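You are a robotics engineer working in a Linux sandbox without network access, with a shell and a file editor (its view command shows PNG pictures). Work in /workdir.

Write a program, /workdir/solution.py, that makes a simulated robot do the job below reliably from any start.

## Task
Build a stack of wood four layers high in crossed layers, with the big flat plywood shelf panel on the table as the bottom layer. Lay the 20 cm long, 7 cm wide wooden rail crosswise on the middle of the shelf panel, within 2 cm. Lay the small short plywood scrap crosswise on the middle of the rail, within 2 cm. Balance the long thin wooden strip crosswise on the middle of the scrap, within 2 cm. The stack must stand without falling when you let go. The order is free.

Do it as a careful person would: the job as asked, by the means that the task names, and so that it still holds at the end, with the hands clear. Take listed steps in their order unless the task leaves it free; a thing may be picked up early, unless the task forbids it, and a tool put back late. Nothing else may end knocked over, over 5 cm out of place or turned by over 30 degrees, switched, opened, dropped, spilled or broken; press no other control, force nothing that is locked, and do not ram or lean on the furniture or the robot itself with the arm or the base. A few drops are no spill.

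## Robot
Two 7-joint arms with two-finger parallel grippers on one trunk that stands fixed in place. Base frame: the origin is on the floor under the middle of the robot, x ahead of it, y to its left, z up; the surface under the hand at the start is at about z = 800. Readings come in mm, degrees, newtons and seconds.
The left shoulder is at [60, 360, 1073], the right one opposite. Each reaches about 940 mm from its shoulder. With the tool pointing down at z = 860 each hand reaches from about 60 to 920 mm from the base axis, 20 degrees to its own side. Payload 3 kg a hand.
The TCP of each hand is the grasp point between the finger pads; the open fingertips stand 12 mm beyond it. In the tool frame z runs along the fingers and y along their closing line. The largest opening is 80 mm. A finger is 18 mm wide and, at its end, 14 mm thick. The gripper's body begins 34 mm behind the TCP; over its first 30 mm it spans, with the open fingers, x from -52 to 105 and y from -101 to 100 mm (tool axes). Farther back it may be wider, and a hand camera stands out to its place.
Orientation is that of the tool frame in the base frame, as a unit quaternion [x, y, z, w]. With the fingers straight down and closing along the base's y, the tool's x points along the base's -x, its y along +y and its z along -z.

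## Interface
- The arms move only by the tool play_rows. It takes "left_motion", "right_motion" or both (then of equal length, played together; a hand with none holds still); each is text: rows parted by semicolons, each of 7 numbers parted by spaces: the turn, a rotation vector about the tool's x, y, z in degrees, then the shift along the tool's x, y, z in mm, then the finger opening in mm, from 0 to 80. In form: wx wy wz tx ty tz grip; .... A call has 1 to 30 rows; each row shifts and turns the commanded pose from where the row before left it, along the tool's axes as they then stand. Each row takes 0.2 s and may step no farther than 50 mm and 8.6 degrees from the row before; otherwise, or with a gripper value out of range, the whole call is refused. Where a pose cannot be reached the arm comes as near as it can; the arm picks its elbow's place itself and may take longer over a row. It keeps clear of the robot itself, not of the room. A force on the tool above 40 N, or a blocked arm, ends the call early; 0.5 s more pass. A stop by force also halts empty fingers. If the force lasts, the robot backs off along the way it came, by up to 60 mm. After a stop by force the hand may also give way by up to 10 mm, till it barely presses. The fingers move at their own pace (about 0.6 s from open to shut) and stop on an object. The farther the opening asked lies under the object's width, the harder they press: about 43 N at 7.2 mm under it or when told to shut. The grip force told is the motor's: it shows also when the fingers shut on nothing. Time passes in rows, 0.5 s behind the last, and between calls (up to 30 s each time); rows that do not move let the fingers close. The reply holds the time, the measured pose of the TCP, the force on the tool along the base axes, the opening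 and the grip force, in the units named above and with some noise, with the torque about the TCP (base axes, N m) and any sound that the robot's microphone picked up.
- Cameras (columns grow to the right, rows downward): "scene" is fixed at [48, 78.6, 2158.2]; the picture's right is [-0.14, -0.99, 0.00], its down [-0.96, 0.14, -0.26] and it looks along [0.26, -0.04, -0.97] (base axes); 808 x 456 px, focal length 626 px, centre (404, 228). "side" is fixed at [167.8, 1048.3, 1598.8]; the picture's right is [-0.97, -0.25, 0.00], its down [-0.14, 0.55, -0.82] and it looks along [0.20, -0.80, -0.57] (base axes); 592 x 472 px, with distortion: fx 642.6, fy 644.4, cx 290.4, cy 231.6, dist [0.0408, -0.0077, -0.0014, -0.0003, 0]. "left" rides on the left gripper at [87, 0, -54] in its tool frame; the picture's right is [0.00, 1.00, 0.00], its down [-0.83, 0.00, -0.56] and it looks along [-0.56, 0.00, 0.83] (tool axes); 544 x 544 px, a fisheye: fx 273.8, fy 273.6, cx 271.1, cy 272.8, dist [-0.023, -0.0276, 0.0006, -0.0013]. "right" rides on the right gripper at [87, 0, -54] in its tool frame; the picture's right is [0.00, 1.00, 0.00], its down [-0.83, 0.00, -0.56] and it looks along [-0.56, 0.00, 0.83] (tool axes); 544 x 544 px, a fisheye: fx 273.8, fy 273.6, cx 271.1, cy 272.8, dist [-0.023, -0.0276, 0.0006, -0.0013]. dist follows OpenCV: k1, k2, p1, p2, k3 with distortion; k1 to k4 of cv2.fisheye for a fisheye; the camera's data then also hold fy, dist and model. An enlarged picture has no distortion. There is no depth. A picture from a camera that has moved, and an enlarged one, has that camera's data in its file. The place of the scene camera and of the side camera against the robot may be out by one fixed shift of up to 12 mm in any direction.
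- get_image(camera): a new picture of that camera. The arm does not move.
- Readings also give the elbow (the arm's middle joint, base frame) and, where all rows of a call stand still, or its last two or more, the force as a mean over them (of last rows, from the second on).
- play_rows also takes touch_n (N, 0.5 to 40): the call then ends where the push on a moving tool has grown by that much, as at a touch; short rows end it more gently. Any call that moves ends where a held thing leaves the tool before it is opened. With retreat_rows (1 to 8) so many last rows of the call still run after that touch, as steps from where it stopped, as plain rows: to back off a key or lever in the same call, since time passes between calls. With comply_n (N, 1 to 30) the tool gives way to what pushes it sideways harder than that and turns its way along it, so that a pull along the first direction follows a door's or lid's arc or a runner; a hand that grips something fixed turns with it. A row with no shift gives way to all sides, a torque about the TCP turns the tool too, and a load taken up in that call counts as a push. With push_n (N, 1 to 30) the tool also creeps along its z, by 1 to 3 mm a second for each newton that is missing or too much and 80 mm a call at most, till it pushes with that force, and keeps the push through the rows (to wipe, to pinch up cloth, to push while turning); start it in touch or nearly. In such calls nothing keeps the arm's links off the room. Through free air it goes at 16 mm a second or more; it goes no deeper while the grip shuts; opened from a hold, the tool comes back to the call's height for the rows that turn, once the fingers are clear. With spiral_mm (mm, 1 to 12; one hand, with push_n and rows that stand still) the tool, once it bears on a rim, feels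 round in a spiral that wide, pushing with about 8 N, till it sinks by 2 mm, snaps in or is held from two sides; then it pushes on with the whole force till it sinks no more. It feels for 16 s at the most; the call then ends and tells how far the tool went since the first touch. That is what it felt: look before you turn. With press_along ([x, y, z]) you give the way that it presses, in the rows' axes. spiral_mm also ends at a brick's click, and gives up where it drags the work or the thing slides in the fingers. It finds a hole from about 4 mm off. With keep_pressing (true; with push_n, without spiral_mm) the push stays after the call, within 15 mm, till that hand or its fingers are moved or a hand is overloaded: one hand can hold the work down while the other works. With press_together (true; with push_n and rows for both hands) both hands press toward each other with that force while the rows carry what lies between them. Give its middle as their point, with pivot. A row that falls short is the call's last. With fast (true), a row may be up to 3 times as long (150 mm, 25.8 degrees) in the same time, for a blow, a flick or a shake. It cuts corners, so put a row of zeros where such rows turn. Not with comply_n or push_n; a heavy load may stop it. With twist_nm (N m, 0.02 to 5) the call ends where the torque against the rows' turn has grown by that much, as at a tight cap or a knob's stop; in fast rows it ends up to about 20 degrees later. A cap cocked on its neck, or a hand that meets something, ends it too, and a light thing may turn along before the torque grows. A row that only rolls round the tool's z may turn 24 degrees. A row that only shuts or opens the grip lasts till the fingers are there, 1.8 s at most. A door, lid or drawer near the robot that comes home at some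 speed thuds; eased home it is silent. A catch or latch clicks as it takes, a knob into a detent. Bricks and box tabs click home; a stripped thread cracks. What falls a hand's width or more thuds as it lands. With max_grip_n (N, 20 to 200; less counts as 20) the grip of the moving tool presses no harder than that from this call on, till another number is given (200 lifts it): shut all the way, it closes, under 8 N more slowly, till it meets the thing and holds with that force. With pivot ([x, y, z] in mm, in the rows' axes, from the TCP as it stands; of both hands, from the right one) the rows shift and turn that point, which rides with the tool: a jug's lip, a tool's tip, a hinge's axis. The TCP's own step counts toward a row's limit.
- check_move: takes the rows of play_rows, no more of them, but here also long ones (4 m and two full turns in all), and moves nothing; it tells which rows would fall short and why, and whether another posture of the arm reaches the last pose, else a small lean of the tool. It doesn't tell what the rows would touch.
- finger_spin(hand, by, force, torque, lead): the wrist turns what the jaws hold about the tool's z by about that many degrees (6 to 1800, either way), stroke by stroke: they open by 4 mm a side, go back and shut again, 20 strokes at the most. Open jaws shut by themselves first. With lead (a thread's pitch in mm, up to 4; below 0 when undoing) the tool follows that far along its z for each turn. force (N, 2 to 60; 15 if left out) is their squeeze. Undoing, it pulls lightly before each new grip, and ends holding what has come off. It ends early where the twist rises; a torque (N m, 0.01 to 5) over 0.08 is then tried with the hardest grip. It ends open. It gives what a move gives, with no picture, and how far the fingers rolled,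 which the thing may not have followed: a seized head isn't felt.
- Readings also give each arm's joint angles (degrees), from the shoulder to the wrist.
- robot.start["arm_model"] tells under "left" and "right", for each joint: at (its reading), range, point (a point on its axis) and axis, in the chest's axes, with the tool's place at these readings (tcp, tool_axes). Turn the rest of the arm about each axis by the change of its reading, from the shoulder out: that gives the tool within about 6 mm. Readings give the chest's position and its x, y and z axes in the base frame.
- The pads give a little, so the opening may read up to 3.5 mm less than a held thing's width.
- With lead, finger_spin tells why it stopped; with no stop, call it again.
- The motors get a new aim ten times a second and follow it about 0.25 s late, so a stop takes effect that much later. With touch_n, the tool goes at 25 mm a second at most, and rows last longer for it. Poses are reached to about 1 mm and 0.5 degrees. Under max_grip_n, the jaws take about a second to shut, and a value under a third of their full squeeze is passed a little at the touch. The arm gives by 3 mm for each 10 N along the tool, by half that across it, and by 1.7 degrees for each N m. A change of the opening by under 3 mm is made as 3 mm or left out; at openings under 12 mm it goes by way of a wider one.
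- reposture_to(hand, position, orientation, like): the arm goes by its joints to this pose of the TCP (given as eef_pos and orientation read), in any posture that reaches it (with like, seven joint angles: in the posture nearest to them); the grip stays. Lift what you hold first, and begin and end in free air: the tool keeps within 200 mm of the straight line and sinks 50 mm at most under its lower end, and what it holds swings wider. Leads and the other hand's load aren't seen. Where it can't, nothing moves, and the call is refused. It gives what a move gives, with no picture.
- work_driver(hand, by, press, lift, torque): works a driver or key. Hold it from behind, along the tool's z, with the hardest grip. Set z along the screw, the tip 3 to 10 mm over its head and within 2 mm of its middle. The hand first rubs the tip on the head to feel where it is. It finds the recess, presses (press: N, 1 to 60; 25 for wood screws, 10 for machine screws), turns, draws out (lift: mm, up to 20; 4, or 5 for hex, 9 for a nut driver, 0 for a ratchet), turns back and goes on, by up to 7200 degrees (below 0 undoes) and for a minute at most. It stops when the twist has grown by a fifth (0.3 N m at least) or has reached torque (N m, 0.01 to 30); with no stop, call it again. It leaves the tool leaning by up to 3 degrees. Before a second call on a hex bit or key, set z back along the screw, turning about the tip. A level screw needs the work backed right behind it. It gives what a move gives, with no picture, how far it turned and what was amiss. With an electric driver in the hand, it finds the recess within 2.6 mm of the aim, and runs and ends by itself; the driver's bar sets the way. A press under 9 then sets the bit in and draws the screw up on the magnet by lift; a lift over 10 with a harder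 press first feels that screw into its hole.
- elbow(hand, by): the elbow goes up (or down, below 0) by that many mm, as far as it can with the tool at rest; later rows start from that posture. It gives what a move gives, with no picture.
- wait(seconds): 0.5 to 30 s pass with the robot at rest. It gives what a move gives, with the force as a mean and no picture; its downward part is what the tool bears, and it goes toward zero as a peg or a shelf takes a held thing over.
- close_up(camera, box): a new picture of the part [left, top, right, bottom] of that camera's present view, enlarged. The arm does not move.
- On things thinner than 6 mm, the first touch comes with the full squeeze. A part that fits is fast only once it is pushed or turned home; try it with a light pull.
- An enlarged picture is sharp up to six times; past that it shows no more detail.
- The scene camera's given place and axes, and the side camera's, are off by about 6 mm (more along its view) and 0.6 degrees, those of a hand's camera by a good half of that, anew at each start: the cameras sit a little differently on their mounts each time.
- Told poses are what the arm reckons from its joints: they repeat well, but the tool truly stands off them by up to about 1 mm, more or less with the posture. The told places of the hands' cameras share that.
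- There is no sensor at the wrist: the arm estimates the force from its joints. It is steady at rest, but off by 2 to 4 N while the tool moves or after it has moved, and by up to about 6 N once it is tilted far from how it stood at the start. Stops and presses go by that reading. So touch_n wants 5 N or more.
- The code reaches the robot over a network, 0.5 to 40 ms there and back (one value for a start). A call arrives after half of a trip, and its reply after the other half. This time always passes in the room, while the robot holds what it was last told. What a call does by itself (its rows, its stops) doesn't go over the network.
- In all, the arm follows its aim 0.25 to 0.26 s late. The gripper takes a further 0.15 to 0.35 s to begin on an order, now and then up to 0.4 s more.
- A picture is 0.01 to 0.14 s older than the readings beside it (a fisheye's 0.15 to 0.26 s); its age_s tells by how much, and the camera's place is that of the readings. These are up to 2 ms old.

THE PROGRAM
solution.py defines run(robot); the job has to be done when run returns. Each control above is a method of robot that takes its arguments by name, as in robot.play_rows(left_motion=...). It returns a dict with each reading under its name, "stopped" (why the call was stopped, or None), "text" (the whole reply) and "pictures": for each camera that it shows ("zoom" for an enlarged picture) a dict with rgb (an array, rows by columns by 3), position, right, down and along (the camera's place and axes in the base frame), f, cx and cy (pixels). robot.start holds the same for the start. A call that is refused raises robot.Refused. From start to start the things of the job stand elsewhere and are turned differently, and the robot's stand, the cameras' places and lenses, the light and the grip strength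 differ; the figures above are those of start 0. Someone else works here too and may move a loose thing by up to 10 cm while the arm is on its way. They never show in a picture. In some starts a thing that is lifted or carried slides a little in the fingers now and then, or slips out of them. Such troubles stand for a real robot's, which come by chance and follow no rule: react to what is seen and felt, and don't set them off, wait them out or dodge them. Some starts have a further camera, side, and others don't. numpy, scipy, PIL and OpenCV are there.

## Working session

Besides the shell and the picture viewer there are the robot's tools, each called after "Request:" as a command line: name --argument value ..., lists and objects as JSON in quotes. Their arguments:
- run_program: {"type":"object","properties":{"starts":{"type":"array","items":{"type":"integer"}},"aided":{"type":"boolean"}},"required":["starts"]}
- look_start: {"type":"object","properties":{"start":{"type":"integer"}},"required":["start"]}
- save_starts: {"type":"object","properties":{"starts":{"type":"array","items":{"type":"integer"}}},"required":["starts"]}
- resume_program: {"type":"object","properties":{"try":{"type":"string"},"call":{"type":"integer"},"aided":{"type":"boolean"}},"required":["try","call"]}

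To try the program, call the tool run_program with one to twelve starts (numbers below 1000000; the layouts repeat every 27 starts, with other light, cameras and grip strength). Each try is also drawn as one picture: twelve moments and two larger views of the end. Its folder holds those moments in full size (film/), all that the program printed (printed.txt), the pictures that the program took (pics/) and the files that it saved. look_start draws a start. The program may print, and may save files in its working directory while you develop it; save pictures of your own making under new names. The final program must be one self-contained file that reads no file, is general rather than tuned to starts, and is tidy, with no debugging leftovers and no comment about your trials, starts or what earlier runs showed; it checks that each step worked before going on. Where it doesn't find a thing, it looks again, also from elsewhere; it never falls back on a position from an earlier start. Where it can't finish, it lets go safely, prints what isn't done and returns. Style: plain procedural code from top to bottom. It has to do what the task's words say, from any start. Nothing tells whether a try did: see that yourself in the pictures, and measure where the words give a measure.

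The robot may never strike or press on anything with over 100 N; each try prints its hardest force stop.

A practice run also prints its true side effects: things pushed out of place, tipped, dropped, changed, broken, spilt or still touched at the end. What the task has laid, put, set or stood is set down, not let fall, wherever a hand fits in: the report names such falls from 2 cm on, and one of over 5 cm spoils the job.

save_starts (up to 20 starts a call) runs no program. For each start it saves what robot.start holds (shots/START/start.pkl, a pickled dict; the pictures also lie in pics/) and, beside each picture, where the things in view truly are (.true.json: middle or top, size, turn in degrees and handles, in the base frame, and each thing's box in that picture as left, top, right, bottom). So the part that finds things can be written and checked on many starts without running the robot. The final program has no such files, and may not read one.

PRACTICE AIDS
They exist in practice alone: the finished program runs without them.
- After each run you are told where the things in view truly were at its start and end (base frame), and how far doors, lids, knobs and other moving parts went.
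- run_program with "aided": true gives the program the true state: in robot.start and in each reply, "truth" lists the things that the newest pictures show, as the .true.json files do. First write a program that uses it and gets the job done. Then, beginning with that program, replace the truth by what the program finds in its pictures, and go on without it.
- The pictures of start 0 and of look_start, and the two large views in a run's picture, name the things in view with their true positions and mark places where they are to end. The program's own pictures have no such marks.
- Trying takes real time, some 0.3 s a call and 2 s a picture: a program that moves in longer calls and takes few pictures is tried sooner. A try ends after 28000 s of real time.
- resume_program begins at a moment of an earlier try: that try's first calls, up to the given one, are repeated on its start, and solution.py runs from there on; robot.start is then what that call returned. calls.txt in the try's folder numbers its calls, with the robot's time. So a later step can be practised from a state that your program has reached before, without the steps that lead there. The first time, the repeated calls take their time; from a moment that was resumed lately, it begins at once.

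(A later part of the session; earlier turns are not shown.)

```bash
cd /workdir/dev && cat b_plan.py
```

```text
# ---------------------------------------------------------------- room for the arm

# Balls (x, y, z, radius) that fill the gripper's body, its camera and the wrist, in the tool's axes.
PALM = np.vstack([lattice([-17, 17], np.linspace(-89, 89, 8), [-47], [13]),
                  lattice([0], np.linspace(-74, 74, 5), [-66, -85], [30]),
                  lattice([50, 71, 92], [-11, 11], [-48], [14]),
                  [[-38, 0, -52, 21], [-38, 0, -72, 21], [82, 0, -66, 26], [50, 0, -88, 24], [0, 70, -118, 32]],
                  lattice([0], [0], [-135, -172, -210, -248], [47])])
# Balls (back along the forearm, out to its bulging side, radius) from the wrist's middle.
FOREARM = np.array([[0, -10, 54], [0, 45, 52], [0, 82, 47], [60, 85, 45], [125, 80, 46], [190, 55, 52],
                    [250, 15, 58], [320, 0, 60]], float)
LEANS = np.array([-15.0, -10, -5, 0, 8, 16, 24])
CARRY_HEIGHT = 36.0  # of a carried piece over the bench
LAST_STEP = 18.0     # of a carried piece over its support
HOVER = 45.0         # of the hand over where it will grip
HIGH = TABLE + 430   # clear of everything on the bench
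BEARABLE = 3.0       # the most strain that a pose may have


def hand_axes(hands):
    return Rotation.from_euler("ZYX", hands[..., 3:], degrees=True).as_matrix() @ FINGERS_DOWN


def bearing(places):
    return np.degrees(np.arctan2(places[..., 1] - SHOULDER[1], places[..., 0] - SHOULDER[0]))


def hand_pose(places, axes):
    """Hand poses for places and axes of the tool, with the yaw that the wrist can turn to."""
    angles = Rotation.from_matrix(axes @ FINGERS_DOWN).as_euler("ZYX", degrees=True)
    middle = bearing(places) - 45
    angles[..., 0] = (angles[..., 0] - middle + 180) % 360 - 180 + middle
    return np.concatenate([places, angles], -1)


def raised(hands, by):
    return hands + np.multiply.outer(by, [0, 0, 1, 0, 0, 0])


def arm_posture(hands):
    """The arm with its elbow up: wrist, elbow, forearm and the angles of the last two joints."""
    axes = hand_axes(hands)
    fingers = axes[..., 2]
    hub = hands[:, :3] - 207 * fingers
    inward = unit(np.cross(fingers, np.cross((SHOULDER - hub) * [1, 1, 0], fingers)))
    offset = inward
    for _ in range(3):
        wrist = hub + 88 * offset
        reach = np.linalg.norm(wrist - SHOULDER, axis=1, keepdims=True)
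        along = (wrist - SHOULDER) / reach
        above = unit(UP - along * along[:, 2:])
        angle = np.arccos(np.clip((393 ** 2 + reach ** 2 - 327 ** 2) / (2 * 393 * reach), -1, 1))
        back, to_elbow = (above * np.sin(a) - along * np.cos(a) for a in (angle + np.radians(12), angle))
        offset = unit(np.cross(fingers, np.cross(back, fingers)) + 0.1 * inward)
    rough = hands[:, 3] - bearing(hands)
    twist = np.degrees(np.arctan2((offset * axes[..., 1]).sum(1), (offset * axes[..., 0]).sum(1)))
    twist = rough + (twist - rough + 180) % 360 - 180
    return SimpleNamespace(axes=axes, wrist=wrist, reach=reach[:, 0], elbow=wrist + 393 * to_elbow, back=back,
                           side=np.cross(offset, fingers), twist=twist,
                           bend=np.degrees(np.arctan2((back * inward).sum(1), -(back * fingers).sum(1))))


def forearm_room(scene, arm):
    balls = arm.wrist[:, None] + FOREARM[:, :1] * arm.back[:, None] + FOREARM[:, 1:2] * arm.side[:, None]
    return (look_up(scene.clutter, balls) - FOREARM[:, 2]).min(1)


def finger_balls(gap):
    """Balls that fill the fingers, short of their very ends, which may come close to what lies under them."""
    return np.array([[x, side * (gap / 2 + radius), z, radius] for side in (-1, 1)
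                     for x, z, radius in ((-3, 1.5, 7.5), (3, 1.5, 7.5), (0, -4, 8.5), (0, -14, 11), (0, -26, 13))])


def shortfall(room, need, want):
    """Zero where there is the room wanted, one where there is just the room needed, then rising steeply."""
    return np.maximum((want - room) / (want - need), 0) ** 3


def strain(scene, hands, gap, poses, load=np.empty((0, 3)), close=True):
    """How hard each hand pose is on the arm's reach and on the room round it.

    `load` holds points of a held piece in the tool's axes. With `close`, the fingers may come near the pieces.
    """
    shape, hands = hands.shape[:-1], hands.reshape(-1, 6)
    arm = arm_posture(hands)
    balls = np.vstack([PALM, finger_balls(gap), np.column_stack([load, np.zeros(len(load))])])
    points = hands[:, None, :3] + balls[:, :3] @ arm.axes.transpose(0, 2, 1)
    to_clutter = look_up(scene.clutter, points) - balls[:, 3]
    to_pieces = np.full(points.shape[:2], 99.0)
    low = points[..., 2] - balls[:, 3] < TABLE + 100
    for name, pose in poses.items():
        to_pieces[low] = np.minimum(to_pieces[low], box_distance(points[low], name, pose))
    to_pieces -= balls[:, 3]
    to_table = points[..., 2] - balls[:, 3] - TABLE
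    body, tips = slice(len(PALM)), slice(len(PALM), None)
    total = (shortfall(to_clutter[:, body].min(1), 7, 30) + shortfall(forearm_room(scene, arm), 22, 55)
             + shortfall(to_clutter[:, tips].min(1), 2, 18)
             + shortfall(np.minimum(to_pieces, to_table)[:, body].min(1), 4, 10)
             + (shortfall(to_pieces[:, tips].min(1), 1, 6) if close else
                shortfall(np.minimum(to_pieces, to_table)[:, tips].min(1), 7, 15))
             + shortfall(-arm.reach, -706, -680) + shortfall(arm.reach, 222, 255) + shortfall(arm.bend, 10, 22)
             + shortfall(-np.abs(arm.twist + 45), -152, -135))
    return total.reshape(shape)


def reach_strain(scene, hands, gap, poses):
    """The strain of coming down to hand poses from above."""
    return np.max([strain(scene, raised(hands, by), gap, poses) for by in (0, HOVER / 2, HOVER)], 0)


# ---------------------------------------------------------------- planning

def spread_out(waypoints, count):
    """Poses along paths of waypoints, `count` to each leg."""
    legs = np.diff(waypoints, axis=-2)[..., None, :]
    poses = waypoints[..., :-1, None, :] + legs * (np.arange(1, count + 1) / count)[:, None]
    return poses.reshape(*waypoints.shape[:-2], -1, 6)


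def plan_path(scene, start, goal, gap, poses, load=np.empty((0, 3))):
    """Waypoints from start to goal, found by random search, or None. A load is kept low over the bench."""
    def costs(paths, count):
        hands = spread_out(paths, count)
        hard = np.minimum(strain(scene, hands, gap, poses, load, close=False), 60)
        steps = np.repeat(np.linalg.norm(np.diff(paths, axis=1) * [1, 1, 1, 2, 4, 4], axis=-1), count, 1) / count
        risk = 0
        if len(load):
            risk = (np.maximum(hands[..., 2] - min(start[2], goal[2]), 0) / 100
                    + shortfall(look_up(scene.bench, hands[..., :3]), 30, 80))
        return ((0.15 + hard + risk) * steps).sum(1) + 20 * hard.max(1), hard.max(1)

    best = np.linspace(start, goal, 5)
    allowed = strain(scene, best[[0, -1]], gap, poses, load, close=False).max()
    if costs(best[None], 20)[1][0] <= min(allowed, 1) + 0.02:
        return best[-1:]
    spread = np.array([60, 60, 8, 25, 0, 0] if len(load) else [70, 70, 80, 25, 7, 4])
    for scale in np.concatenate([np.geomspace(1.5, 0.15, 9)] * 3).reshape(3, -1):
        for factor in scale:
            paths = np.tile(best, (70, 1, 1))
            noise = scene.random.normal(size=(69, 1, 6)) + scene.random.normal(size=(69, 3, 6))
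            paths[1:, 1:4] += 0.7 * factor * spread * noise * (scene.random.random((69, 3, 1)) < 0.8)
            best = paths[costs(paths, 9)[0].argmin()]
        if costs(best[None], 30)[1][0] <= allowed + 1:
            return best[1:]
    return None


def opening(name):
    return min(SIZE[name][1] + 12, 80)


def holds_of(name):
    """The ways (lean, shift along its length) to hold a piece across its width."""
    return lattice(LEANS, np.linspace(-1, 1, 5) * {"rail": 36, "scrap": 24, "strip": 12}[name])


def grips(name, pose, holds):
    """The hand poses for holds on a piece, either way round, with the fingertips just above its foot."""
    lean = np.radians(holds[:, 0])
    height = 3 + 12 * np.cos(lean) + 9 * np.abs(np.sin(lean)) - SIZE[name][2] / 2
    places = np.column_stack([holds[:, 1], 0 * height, height])
    leaning = turn(np.outer(holds[:, 0], [0, 1, 0]), 1) @ FINGERS_DOWN
    either_way = (pose[1], pose[1] @ turn(UP, 180))
    return np.array([hand_pose(pose[0] + places @ axes.T, axes @ leaning) for axes in either_way])


def plan_grip(scene, poses, name, goal, hand):
    """The hold that suits both taking a piece and laying it at the goal."""
    holds, others = holds_of(name), without(poses, name)
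    take, lay = grips(name, poses[name], holds), grips(name, goal, holds)
    hard = (reach_strain(scene, take, opening(name), others)[:, None]
            + reach_strain(scene, lay, opening(name), others)[None])
    effort = (np.abs(take[:, None, :, 3] - lay[None, :, :, 3]) + np.abs(take[:, None, :, 3] - hand[3])) / 2000
    cost = hard + effort + 0.08 * (holds[:, 0] / 15) ** 2 + 0.1 * (holds[:, 1] / holds[:, 1].max()) ** 2
    i, j, k = np.unravel_index(cost.argmin(), cost.shape)
    return SimpleNamespace(name=name, cost=cost[i, j, k], strain=hard[i, j, k], hand=take[i, k], gap=opening(name),
                           hold=holds[k], lay=lay[j, k], shift=None)


def free_runs(scene, poses, name):
    """The shifts along which a piece can slide without meeting anything or leaving the bench."""
    pose, runs = poses[name], []
    points = underside(name, pose) + 10 * UP
    level = {other: p for other, p in without(poses, name).items() if top_of(other, p) > pose[0][2] - SIZE[name][2]}
    for angle in np.arange(0, 360, 22.5):
        for length in (8, 16, 28, 42, 60, 80, 105, 130):
            shift = turn(UP, angle)[:, 0] * length
            moved = (pose[0] + shift, pose[1])
            if (look_up(scene.clutter, points + shift).min() < min(look_up(scene.clutter, points).min() - 1, 10)
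                    or look_up(scene.bench, moved[0]) < min(look_up(scene.bench, pose[0]) - 1, 55)
                    or any(overlap(name, moved, *o) > max(overlap(name, pose, *o) + 0.5, -8) for o in level.items())):
                break
            runs.append(shift)
    return runs


def slid_by(name, poses, shift):
    """A piece's pose after a slide. One that leans comes to lie flat once it is off the others."""
    pose = (poses[name][0] + shift, poses[name][1])
    if is_flat(pose) or any(overlap(name, pose, *other) > -5 for other in without(poses, name).items()):
        return pose
    return flat_pose(name, pose[0], TABLE, heading(pose))


def presses(name, pose):
    """Hand poses with one corner of the shut fingertips on a piece's top, and what their lean and offset cost."""
    ways = lattice([-0.22, 0, 0.22], [-0.32, 0, 0.32], np.arange(-180, 180, 15), [-20, -10, 12, 24], [-12, -4, 4, 12])
    spots = pose[0] + np.column_stack([ways[:, :2], np.full(len(ways), 0.5)]) * SIZE[name] @ pose[1].T
    axes = hand_axes(np.column_stack([spots, ways[:, 2:] + [heading(pose), 0, 0]]))
    corners = lattice([-9, 9], [-14, 14], [12]) @ axes.transpose(0, 2, 1)
    lowest = corners[np.arange(len(ways)), corners[..., 2].argmin(1)]
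    effort = (ways / [0.22, 0.32, 1, 20, 12]) ** 2 @ [0.25, 0.15, 0, 0.1, 0.1]
    return hand_pose(spots - lowest, axes), effort


def plan_slide(scene, poses, slid, name, goal, hand):
    """The slide of one piece after which the piece `name` is easiest to take, or None."""
    pose, others = poses[slid], without(poses, slid)
    hands, effort = presses(slid, pose)
    effort += np.abs(hands[:, 3] - hand[3]) / 2000
    first = np.argsort(strain(scene, hands, 0, others) + effort)[:40]
    hands, effort = hands[first], effort[first]
    hard = reach_strain(scene, hands, 0, others)
    options = [(plan_grip(scene, {**poses, slid: slid_by(slid, poses, shift)}, name, goal, hand).cost
                + np.linalg.norm(shift) / 400, shift) for shift in free_runs(scene, poses, slid)]
    plans = []
    for cost, shift in sorted(options, key=lambda option: option[0])[:15]:
        way = np.append(shift, [0, 0, 0])
        halfway, arrived = strain(scene, hands + way / 2, 0, others), reach_strain(scene, hands + way, 0, others)
        worst = np.max([hard, halfway, arrived], 0)
        k = (worst + effort).argmin()
        plans.append(SimpleNamespace(name=slid, cost=cost + 0.5 * (worst[k] + effort[k]) + 0.3, strain=worst[k],
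                                     hand=hands[k], gap=0, shift=shift))
    return min(plans, key=lambda plan: plan.cost, default=None)


def plan_step(scene, name, goal, hand, loose):
    """The next thing to do to bring a piece to its goal: take it, or first slide it or a loose neighbour."""
    poses = scene.poses
    plans = [plan_grip(scene, poses, name, goal, hand)]
    if plans[0].cost > 0.6:
        plans += [plan_slide(scene, poses, slid, name, goal, hand) for slid in loose
                  if overlap(slid, poses[slid], name, poses[name]) > -35]
    return min((plan for plan in plans if plan and plan.strain < BEARABLE), key=lambda plan: plan.cost, default=None)


def goal_of(name, poses):
    """Where a piece belongs: crosswise on the middle of the layer below."""
    below = LAYERS[LAYERS.index(name) - 1]
    return flat_pose(name, poses[below][0], top_of(below, poses[below]), heading(poses[below]) + 90)


def in_place(name, poses):
    pose, goal = poses[name], goal_of(name, poses)
    askew = (heading(pose) - heading(goal) + 90) % 180 - 90
    return (is_flat(pose) and abs(pose[0][2] - goal[0][2]) < 4
            and np.linalg.norm(pose[0] - goal[0]) < 10 and abs(askew) < 6)


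def unstacked(poses):
    """The layers from the lowest one up that is not known to be in its place."""
    for level, name in enumerate(LAYERS[1:], 1):
        if name not in poses or LAYERS[level - 1] not in poses or not in_place(name, poses):
            return LAYERS[level:]
    return []


def in_the_way(name, poses):
    """The piece that has to be put aside before `name` can go to its goal, or None."""
    goal, loose = goal_of(name, poses), LAYERS[LAYERS.index(name):]
    found = [other for other in loose[1:]
             if overlap(other, poses[other], name, poses[name]) > 3 and poses[other][0][2] > poses[name][0][2] + 3
             or overlap(other, poses[other], name, goal) > -10 and poses[other][0][2] > goal[0][2] - SIZE[name][2] / 2]
    if not found:
        return None
    found += [other for other in loose if any(overlap(other, poses[other], f, poses[f]) > 3 for f in found)]
    highest = max(found, key=lambda other: poses[other][0][2])
    return None if highest == name else highest


def parking(scene, name, holds):
    """A free place on the bench for a piece, and the hand pose that lays it there with one of the holds."""
    others, options = without(scene.poses, name), []
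    for x, y, yaw in lattice(np.arange(250, 900, 30), np.arange(-200, 500, 30), [0, 90]):
        pose = flat_pose(name, (x, y), TABLE, yaw)
        points = underside(name, pose) + 10 * UP
        apart = -max(overlap(name, pose, *other) for other in others.items())
        inside = look_up(scene.bench, pose[0])
        if apart > 8 and inside > 55 and look_up(scene.clutter, points).min() > 25:
            hands = grips(name, pose, holds).reshape(-1, 6)
            hard = reach_strain(scene, hands, opening(name), others)
            cost = (hard.min() + 0.5 * shortfall(apart, 20, 110) + 0.5 * shortfall(inside, 55, 110)
                    + np.linalg.norm(pose[0] - scene.poses["panel"][0]) / 2000)
            options.append((cost, pose, hands[hard.argmin()]))
    return min(options, key=lambda option: option[0], default=(0, None, None))[1:]
```

```bash
cd /workdir/dev && cat c_act.py
```

```text
# ---------------------------------------------------------------- moving

def read_hand(reply, side="left"):
    return hand_pose(np.array(reply[side + "_eef_pos"]), Rotation.from_quat(reply[side + "_orientation"]).as_matrix())


def note(bot, reply):
    bot.reply, bot.hand = reply, read_hand(reply)


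def move(bot, waypoints, gap, step=30, side="left", **options):
    """Takes a hand through the waypoints. False if it was stopped on the way."""
    hands = [read_hand(bot.reply, side)]
    for waypoint in waypoints:
        change = waypoint - hands[-1]
        count = int(max(np.linalg.norm(change[:3]) / step, np.linalg.norm(change[3:]) / 6.5)) + 1
        hands.extend(np.linspace(hands[-1], waypoint, count + 1)[1:])
    hands = np.array(hands + hands[-1:] * 2)
    axes = hand_axes(hands)
    turns = Rotation.from_matrix(axes[:-1].transpose(0, 2, 1) @ axes[1:]).as_rotvec(degrees=True)
    shifts = np.einsum("ni,nij->nj", np.diff(hands[:, :3], axis=0), axes[:-1])
    rows = [" ".join(f"{value:.3f}" for value in (*w, *t, gap)) for w, t in zip(turns, shifts)]
    for first in range(0, len(rows), 30):
        note(bot, bot.robot.play_rows(**{side + "_motion": ";".join(rows[first:first + 30])}, **options))
        if bot.reply["stopped"]:
            return False
    return True


def grip(bot, gap):
    """Sets the fingers and gives the opening that they came to."""
    move(bot, [bot.hand] * 3, gap)
    return bot.reply["left_finger_gap"]


def elbow_swing(bot):
    return np.linalg.norm(arm_posture(bot.hand[None]).elbow[0] - bot.reply["left_elbow"])


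def lift_elbow(bot, room):
    """Brings a swung-out elbow back up: roughly, and then exactly if the forearm has little room."""
    if elbow_swing(bot) > np.clip(0.4 * room, 35, 70):
        note(bot, bot.robot.elbow(hand="left", by=100))
    joints = np.array(bot.reply["left_joint angles"])
    if room < 60 and elbow_swing(bot) > 10 and abs(joints[2]) < 25:
        # The posture nearest to one with the upper arm rolled the other way has it not rolled at all.
        like = joints + joints[2] * np.array([2, 0, -2, 0, 0, 0, 0])
        with suppress(bot.robot.Refused):
            note(bot, bot.robot.reposture_to(hand="left", position=bot.reply["left_eef_pos"],
                                             orientation=bot.reply["left_orientation"], like=like.tolist()))


def travel(bot, goal, gap, name=None, held=None):
    """Goes round the clutter to a hand pose, with the piece `name` at the pose `held` in the tool's axes."""
    load, width = (underside(name, held), SIZE[name][1]) if name else (np.empty((0, 3)), gap)
    path = plan_path(bot, bot.hand, goal, width, without(bot.poses, name), load)
    if path is None:
        return False
    for waypoint in path:
        room = forearm_room(bot, arm_posture(np.linspace(bot.hand, waypoint, 20))).min()
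        # The elbow swings out as the hand moves; close to the clutter it is brought back up every little way.
        stops = 1 + (room < 80) * int(np.linalg.norm((waypoint - bot.hand) * [1, 1, 1, 3, 3, 3]) / 130)
        for stop in np.linspace(bot.hand, waypoint, stops + 1)[1:]:
            if not move(bot, [stop], gap, 20 if name else 35):
                return False
            lift_elbow(bot, room)
    return np.linalg.norm(bot.hand[:3] - goal[:3]) < 10


def feel_down(bot, depth, gap):
    """Lowers the hand slowly. True if it met something within the depth."""
    return not move(bot, [raised(bot.hand, -depth)], gap, 1.5, touch_n=6)


def rise(bot, by, gap):
    return move(bot, [raised(bot.hand, by)], gap, 12)


# ---------------------------------------------------------------- looking

def snap(bot):
    picture = bot.robot.get_image(camera="left")["pictures"]["left"]
    return make_view(picture, bot.hand[:3], hand_axes(bot.hand), bot.reply["left_finger_gap"])


def eye_poses(eyes, yaws, pitches):
    """Hand poses that put the camera at the eyes."""
    hands = np.column_stack([eyes, yaws, pitches, np.zeros(len(eyes))])
    hands[:, :3] -= hand_axes(hands) @ CAMERA_ON_TOOL
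    return hands


def station(bot, x, y, yaw):
    """Three views from high over a place, or from as near to it as the arm reaches; none if it cannot get there."""
    x, y = np.array([x, y]) + bool(bot.expected) * bot.random.uniform(-30, 30, 2)
    ways = lattice(np.arange(0, 0.8, 0.02), [0, -15])
    eyes = np.array([x, y, TABLE + 470]) + ways[:, :1] * (SHOULDER - [x, y, SHOULDER[2]])
    hands = eye_poses(eyes, np.full(len(ways), yaw), ways[:, 1])
    middle = hands[np.argmax(arm_posture(hands).reach < 670)]
    corners = [middle + np.append(29 * turn(UP, angle)[:, 0], [0, 0, 0]) for angle in (45, 165, 285)]
    views = [snap(bot) for corner in corners if travel(bot, corner, 0)]
    if len(views) < 3:
        return []
    blank_clutter(views[0], views[1:], bot.mount, bot.ceiling)
    return [views]


def slack_of(pose):
    return FLAT if is_flat(pose) else ANY_WAY


def confirm(bot, views, names):
    """Refits the named pieces to the views. Gives each one's likeness, and keeps the poses borne out."""
    marks = {}
    for name in names:
        others, (centre, axes) = without(bot.poses, name), bot.poses[name]
        found, slack = [], slack_of(bot.poses[name])
        for shift in (np.zeros(3), *(8 * SIDES), *(18 * SIDES)):
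            pose = fit(views, bot.mount, {name: (centre + axes @ shift, axes)}, others, slack)[0][name]
            mark = likeness(views, bot.mount, name, pose, others, bot.redness)
            found.append((mark - np.linalg.norm(pose[0] - centre) / 200, mark, pose))
            if mark > 0.85:
                break
        _, marks[name], pose = max(found, key=lambda entry: entry[0])
        if marks[name] > CONVINCING:
            bot.poses[name] = pose
    return marks


def rests(name, pose, poses):
    """Whether a piece could lie so: clear of the others, and borne by the bench or by them."""
    foot = underside(name, pose)
    if any(box_distance(foot + SIZE[name][2] / 2 * pose[1][:, 2], *other).min() < -3 for other in poses.items()):
        return False
    on_bench = abs(foot[:, 2].min() - TABLE) < 5
    on_piece = any(overlap(name, pose, *other) > 0 and box_distance(foot, *other).min() < 10 for other in poses.items())
    return on_bench or on_piece if is_flat(pose) else on_piece and foot[:, 2].min() > TABLE - 5


def candidates(bot, views, name, proposals, slack, bonus=0.0):
    """(likeness, pose) for each proposal that fits to a place where a piece could lie."""
    found, uncalibrated = [], not (bot.poses or bot.begun)
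    for proposal in proposals:
        fitted, mount = fit(views, bot.mount, {name: proposal}, bot.poses, slack, (10, 6, 4, 3), uncalibrated)
        pose = fitted[name]
        if rests(name, pose, bot.poses) and stereo_allows(views, mount, name, pose, bot.ceiling):
            found.append((likeness(views, mount, name, pose, bot.poses, bot.redness) + bonus, pose))
    return found


def search(bot, views, name, on_bench):
    """The likeliest pose of a piece, as (likeness, pose): where it was, on the bench, on another piece, or leaning."""
    found = [(0, None)] + candidates(bot, views, name, on_bench, FLAT)
    if name in bot.expected:
        found += candidates(bot, views, name, [bot.expected[name]], slack_of(bot.expected[name]), 0.1)
    supports = [(top_of(other, pose), pose[0], SIZE[other][0] + SIZE[name][0] + 60)
                for other, pose in bot.poses.items() if is_flat(pose) and name != "panel"]
    for sunk, slack, bonus in ((0, FLAT, 0), (9, ANY_WAY, -0.1)):
        for top, centre, span in supports:
            if max(mark for mark, _ in found) < 0.8 and top < bot.ceiling - 20:
                proposals = propose(views, bot.mount, top - sunk, centre, span)[name]
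                found += candidates(bot, views, name, proposals, slack, bonus)
    return max(found, key=lambda entry: entry[0])


def calibrate(bot, views):
    """Refits the pieces that lie flat, with the camera's mount until work has begun, and notes the wood's colour."""
    flat = {name: pose for name, pose in bot.poses.items() if is_flat(pose)}
    if flat:
        flat, bot.mount = fit(views, bot.mount, flat, bot.poses, FLAT, (6, 4, 3), not bot.begun)
        bot.poses.update(flat)
    if "panel" in bot.poses:
        bot.redness = panel_redness(views, bot.mount, bot.poses)


def find_pieces(bot, stations):
    """Keeps the poses that the stations' views bear out and searches for the other pieces. Names those in doubt."""
    views = [views[0] for views in stations]
    if not views:
        return LAYERS
    if not bot.begun:
        calibrate(bot, views)
    marks = confirm(bot, views, list(bot.poses))
    bot.poses = {name: pose for name, pose in bot.poses.items() if marks[name] > SURE}
    on_bench = propose(views, bot.mount, TABLE, count=8) if len(bot.poses) < len(LAYERS) else {}
    for name in LAYERS:
        if name not in bot.poses:
            marks[name], pose = search(bot, views, name, on_bench[name])
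            if marks[name] > CONVINCING:
                bot.poses[name] = pose
                calibrate(bot, views)
    return [name for name in LAYERS if marks[name] <= SURE]


def survey(bot):
    """Finds all the pieces and maps the clutter. False if a piece is nowhere to be seen."""
    bot.expected.update(bot.poses)
    bot.ceiling = max([TABLE + 20] + [top_of(*piece) for piece in bot.expected.items()]) + 30
    stations = station(bot, 330, 280, 0) + station(bot, 330, -60, 20)
    doubted = [] if bot.begun else find_pieces(bot, stations)
    x, y = max((pose[0][:2] for pose in bot.poses.values()), key=lambda xy: xy[0], default=(600, 250))
    x, y = (x + 150, max(y, 250)) if doubted else (x, y)
    stations += station(bot, x - 110, y - 50, 10) + station(bot, x, y + 120, -90)
    doubted = find_pieces(bot, stations)
    places = [(*bot.expected[name][0][:2], -45) for name in doubted if name in bot.expected]
    for place in places + [(750, 300, -90), (500, 450, -45), (250, 100, 0), (500, -100, 0)]:
        if not doubted or len(bot.poses) == len(LAYERS) and len(stations) > 5:
            break
        bot.ceiling += 10 * (len(bot.poses) < len(LAYERS))
        stations += station(bot, *place)
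        doubted = find_pieces(bot, stations)
    if len(bot.poses) < len(LAYERS):
        return False
    calibrate(bot, sum(stations, []))
    bot.clutter, bot.bench = map_room(stations, bot.mount, bot.poses)
    return True


def inspect(bot, point, names):
    """Looks at a place from its two sides. True if the named pieces lie about where they were thought to."""
    views = []
    for side in (-1, 1):
        ways = lattice(np.arange(-120, 61, 30), np.arange(-60, 121, 30), [0, 60, 130, 210], [0, -15])
        hands = eye_poses(point + [-100, 65 * side, 230] + ways[:, :3], np.zeros(len(ways)), ways[:, 3])
        cost = strain(bot, hands, 0, bot.poses, close=False) + np.linalg.norm(ways * [1, 1, 1, 2], axis=1) / 300
        if travel(bot, hands[cost.argmin()], 0):
            views.append(snap(bot))
    if not views:
        return False
    marks = confirm(bot, views, names)
    return marks[names[-1]] > SURE and min(marks.values()) > CONVINCING


# ---------------------------------------------------------------- handling the pieces

def approach(bot, name, goal, loose):
    """Hovers over the piece to be handled next till it is seen to lie still. Gives the plan, or None."""
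    looked_at, inspected = None, False
    for _ in range(6):
        plan = plan_step(bot, name, goal, bot.hand, loose)
        if plan is None:
            return None
        hover = raised(plan.hand, HOVER)
        near = np.linalg.norm((hover - bot.hand) * [1, 1, 1, 3, 3, 3]) < 60
        if not travel(bot, hover, plan.gap):
            return None
        if looked_at == plan.name and (near or inspected):
            return plan
        pose = bot.poses[plan.name]
        beside = [other for other in loose if overlap(other, bot.poses[other], plan.name, pose) > -60]
        inspected = confirm(bot, [snap(bot)], beside)[plan.name] < SURE
        if inspected and not inspect(bot, pose[0], [plan.name]):
            return None
        lay_still = np.linalg.norm(bot.poses[plan.name][0] - pose[0]) < 6
        looked_at = plan.name if lay_still or inspected else None
    return None


def slide(bot, plan):
    """Presses lightly on a piece's top and drags it along."""
    touched = move(bot, [raised(plan.hand, 8)], 0, 5, touch_n=7) and feel_down(bot, 14, 0)
    slid = touched and abs(bot.hand[2] - plan.hand[2]) < 6
    if slid:
        pressed = raised(bot.hand, -2)
        down = (-UP @ hand_axes(pressed)).tolist()
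        keep_touch = {} if is_flat(bot.poses[plan.name]) else {"push_n": 7, "press_along": down}
        slid = move(bot, [pressed, pressed + np.append(plan.shift, [0, 0, 0])], 0, 5, **keep_touch)
        bot.poses[plan.name] = slid_by(plan.name, bot.poses, plan.shift)
    rise(bot, plan.hand[2] + HOVER - bot.hand[2], 0)
    return slid and (confirm(bot, [snap(bot)], [plan.name])[plan.name] > SURE
                     or inspect(bot, bot.poses[plan.name][0], [plan.name]))


def holding(bot, name):
    return abs(bot.reply["left_finger_gap"] - SIZE[name][1]) < 5 and bot.reply["left_gripper_force"] > 10


def in_room(held, hand):
    return hand[:3] + hand_axes(hand) @ held[0], hand_axes(hand) @ held[1]


def in_hand(pose, hand):
    return (pose[0] - hand[:3]) @ hand_axes(hand), hand_axes(hand).T @ pose[1]


def take(bot, plan):
    """Grips a piece and lifts it. Gives its pose in the tool's axes, or None if the hand is empty."""
    name, pose = plan.name, bot.poses[plan.name]
    move(bot, [plan.hand + np.append(25 * pose[1][:, 2], [0, 0, 0]), plan.hand], plan.gap, 3, touch_n=7)
    if bot.hand[2] < plan.hand[2] + 4:
        grip(bot, 0)
    if not holding(bot, name) or bot.hand[2] > plan.hand[2] + 4:
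        grip(bot, plan.gap)
        rise(bot, HOVER, plan.gap)
        return None
    held = in_hand(pose, bot.hand)
    rise(bot, max(TABLE + CARRY_HEIGHT - underside(name, pose)[:, 2].min(), LAST_STEP), 0)
    return held


def laying_pose(hand, held, goal):
    """The hand pose, near the given one, that brings the held piece to the goal."""
    axes = [goal[1] @ turn(UP, flip) @ held[1].T for flip in (0, 180)]
    axes = max(axes, key=lambda a: np.trace(a.T @ hand_axes(hand)))
    return hand_pose(goal[0] - axes @ held[0], axes)


def let_go(bot, name):
    """Lowers a held piece till it rests on something and lifts the hand off. False if it had lost the piece."""
    laid = holding(bot, name) and feel_down(bot, bot.hand[2] - TABLE, 0) and holding(bot, name)
    grip(bot, opening(name))
    rise(bot, HOVER + 10, opening(name))
    return laid


def pose_in_fingers(bot, views, name, expected):
    """The pose of a held piece, slid along its length to where its end is seen; as expected if it is not seen."""
    centre, axes = expected
    for shift in sorted(np.arange(-30, 31, 1.5), key=abs):
        pose = (centre + shift * axes[:, 0], axes)
        if edge_support(views, bot.mount, name, pose, {})[0] > 0.9:
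            return pose
    return expected


def aim(bot, name, held, lay, support):
    """Looks at the held piece over its support. Gives the hand pose to lay it with, or None if the support has gone."""
    views = [snap(bot)]
    carried = pose_in_fingers(bot, views, name, in_room(held, bot.hand))
    others = {**without(bot.poses, support), name: carried}
    below = fit(views, bot.mount, {support: bot.poses[support]}, others, FLAT, (5, 3))[0][support]
    shares = edge_support(views, bot.mount, support, below, others)
    shares = shares[np.isfinite(shares)]
    if len(shares) and shares.mean() < 0.25 and support not in bot.rechecked:
        bot.rechecked.add(support)
        return None
    lay = laying_pose(lay, in_hand(carried, bot.hand), goal_of(name, bot.poses))
    return lay if strain(bot, lay[None], opening(name), without(bot.poses, name))[0] < BEARABLE else None


def carry(bot, plan, goal, support):
    """Takes a piece to its goal, on the support if it has one, and lays it there. False if that went amiss."""
    name = plan.name
    held = take(bot, plan)
    if held is None:
        return False
    there = holding(bot, name) and travel(bot, raised(plan.lay, LAST_STEP if support else CARRY_HEIGHT), 0, name, held)
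    if there and support and holding(bot, name):
        lay = aim(bot, name, held, plan.lay, support)
        there = lay is not None and move(bot, [raised(lay, LAST_STEP)], 0, 5)
    if not there and holding(bot, name):
        goal, lay = parking(bot, name, plan.hold[None])
        if goal is not None:
            travel(bot, raised(lay, CARRY_HEIGHT), 0, name, held)
    last_held = in_room(held, bot.hand)
    laid = let_go(bot, name)
    bot.poses[name] = goal if laid and goal else flat_pose(name, last_held[0], TABLE, heading(last_held))
    return there and laid and inspect(bot, goal[0], LAYERS[:LAYERS.index(name) + 1] if support else [name])


# ---------------------------------------------------------------- the job

def clear_the_view(bot):
    """Lifts both hands, and puts the right one away to its side."""
    right = read_hand(bot.reply, "right")
    move(bot, [raised(bot.hand, HIGH - bot.hand[2])], 0)
    move(bot, [raised(right, HIGH - right[2]), np.array([330, -620, HIGH, 0, 0, 0])], 0, side="right")


def build(bot):
    """Works until the stack is seen to stand. Gives the reason if it has to give up, else None."""
    known, setbacks = False, 0
    for _ in range(40):
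        if not known and not any(survey(bot) for _ in range(2)):
            return "could not find the " + " and the ".join(name for name in LAYERS if name not in bot.poses)
        loose = unstacked(bot.poses)
        if not loose:
            return None
        if setbacks > 10:
            break
        name, support = loose[0], LAYERS[-len(loose) - 1]
        goal, obstacle = goal_of(name, bot.poses), in_the_way(name, bot.poses)
        if obstacle:
            name, support, goal = obstacle, None, parking(bot, obstacle, holds_of(obstacle))[0]
        plan = approach(bot, name, goal, loose) if goal else None
        bot.begun = True
        if plan is None:
            known = False
        elif plan.shift is not None:
            known = slide(bot, plan)
        else:
            known = carry(bot, plan, goal, support)
        setbacks += not known
    return "too many attempts went amiss"


def run(robot):
    bot = SimpleNamespace(
        robot=robot, reply=robot.start, hand=read_hand(robot.start), random=np.random.default_rng(0),
        mount=np.zeros(6), redness=np.nan,                            # what is learnt about the camera
        poses={}, expected={},                                        # the pieces now, and before the survey
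        ceiling=None, clutter=np.full((2, 2, 2), 999.0), bench=None,  # the room, empty until it is mapped
        begun=False, rechecked=set())
    try:
        clear_the_view(bot)
        reason = build(bot)
    except robot.Refused as refusal:
        reason = f"a call was refused ({refusal})"
        for name in LAYERS[1:]:
            if holding(bot, name):
                let_go(bot, name)
    if reason:
        steps = [f"laying the {name}" for name in unstacked(bot.poses)] + ["checking the stack"]
        print(f"Not done: {', '.join(steps)}. Reason: {reason}.")
    else:
        print("The stack stands.")
```

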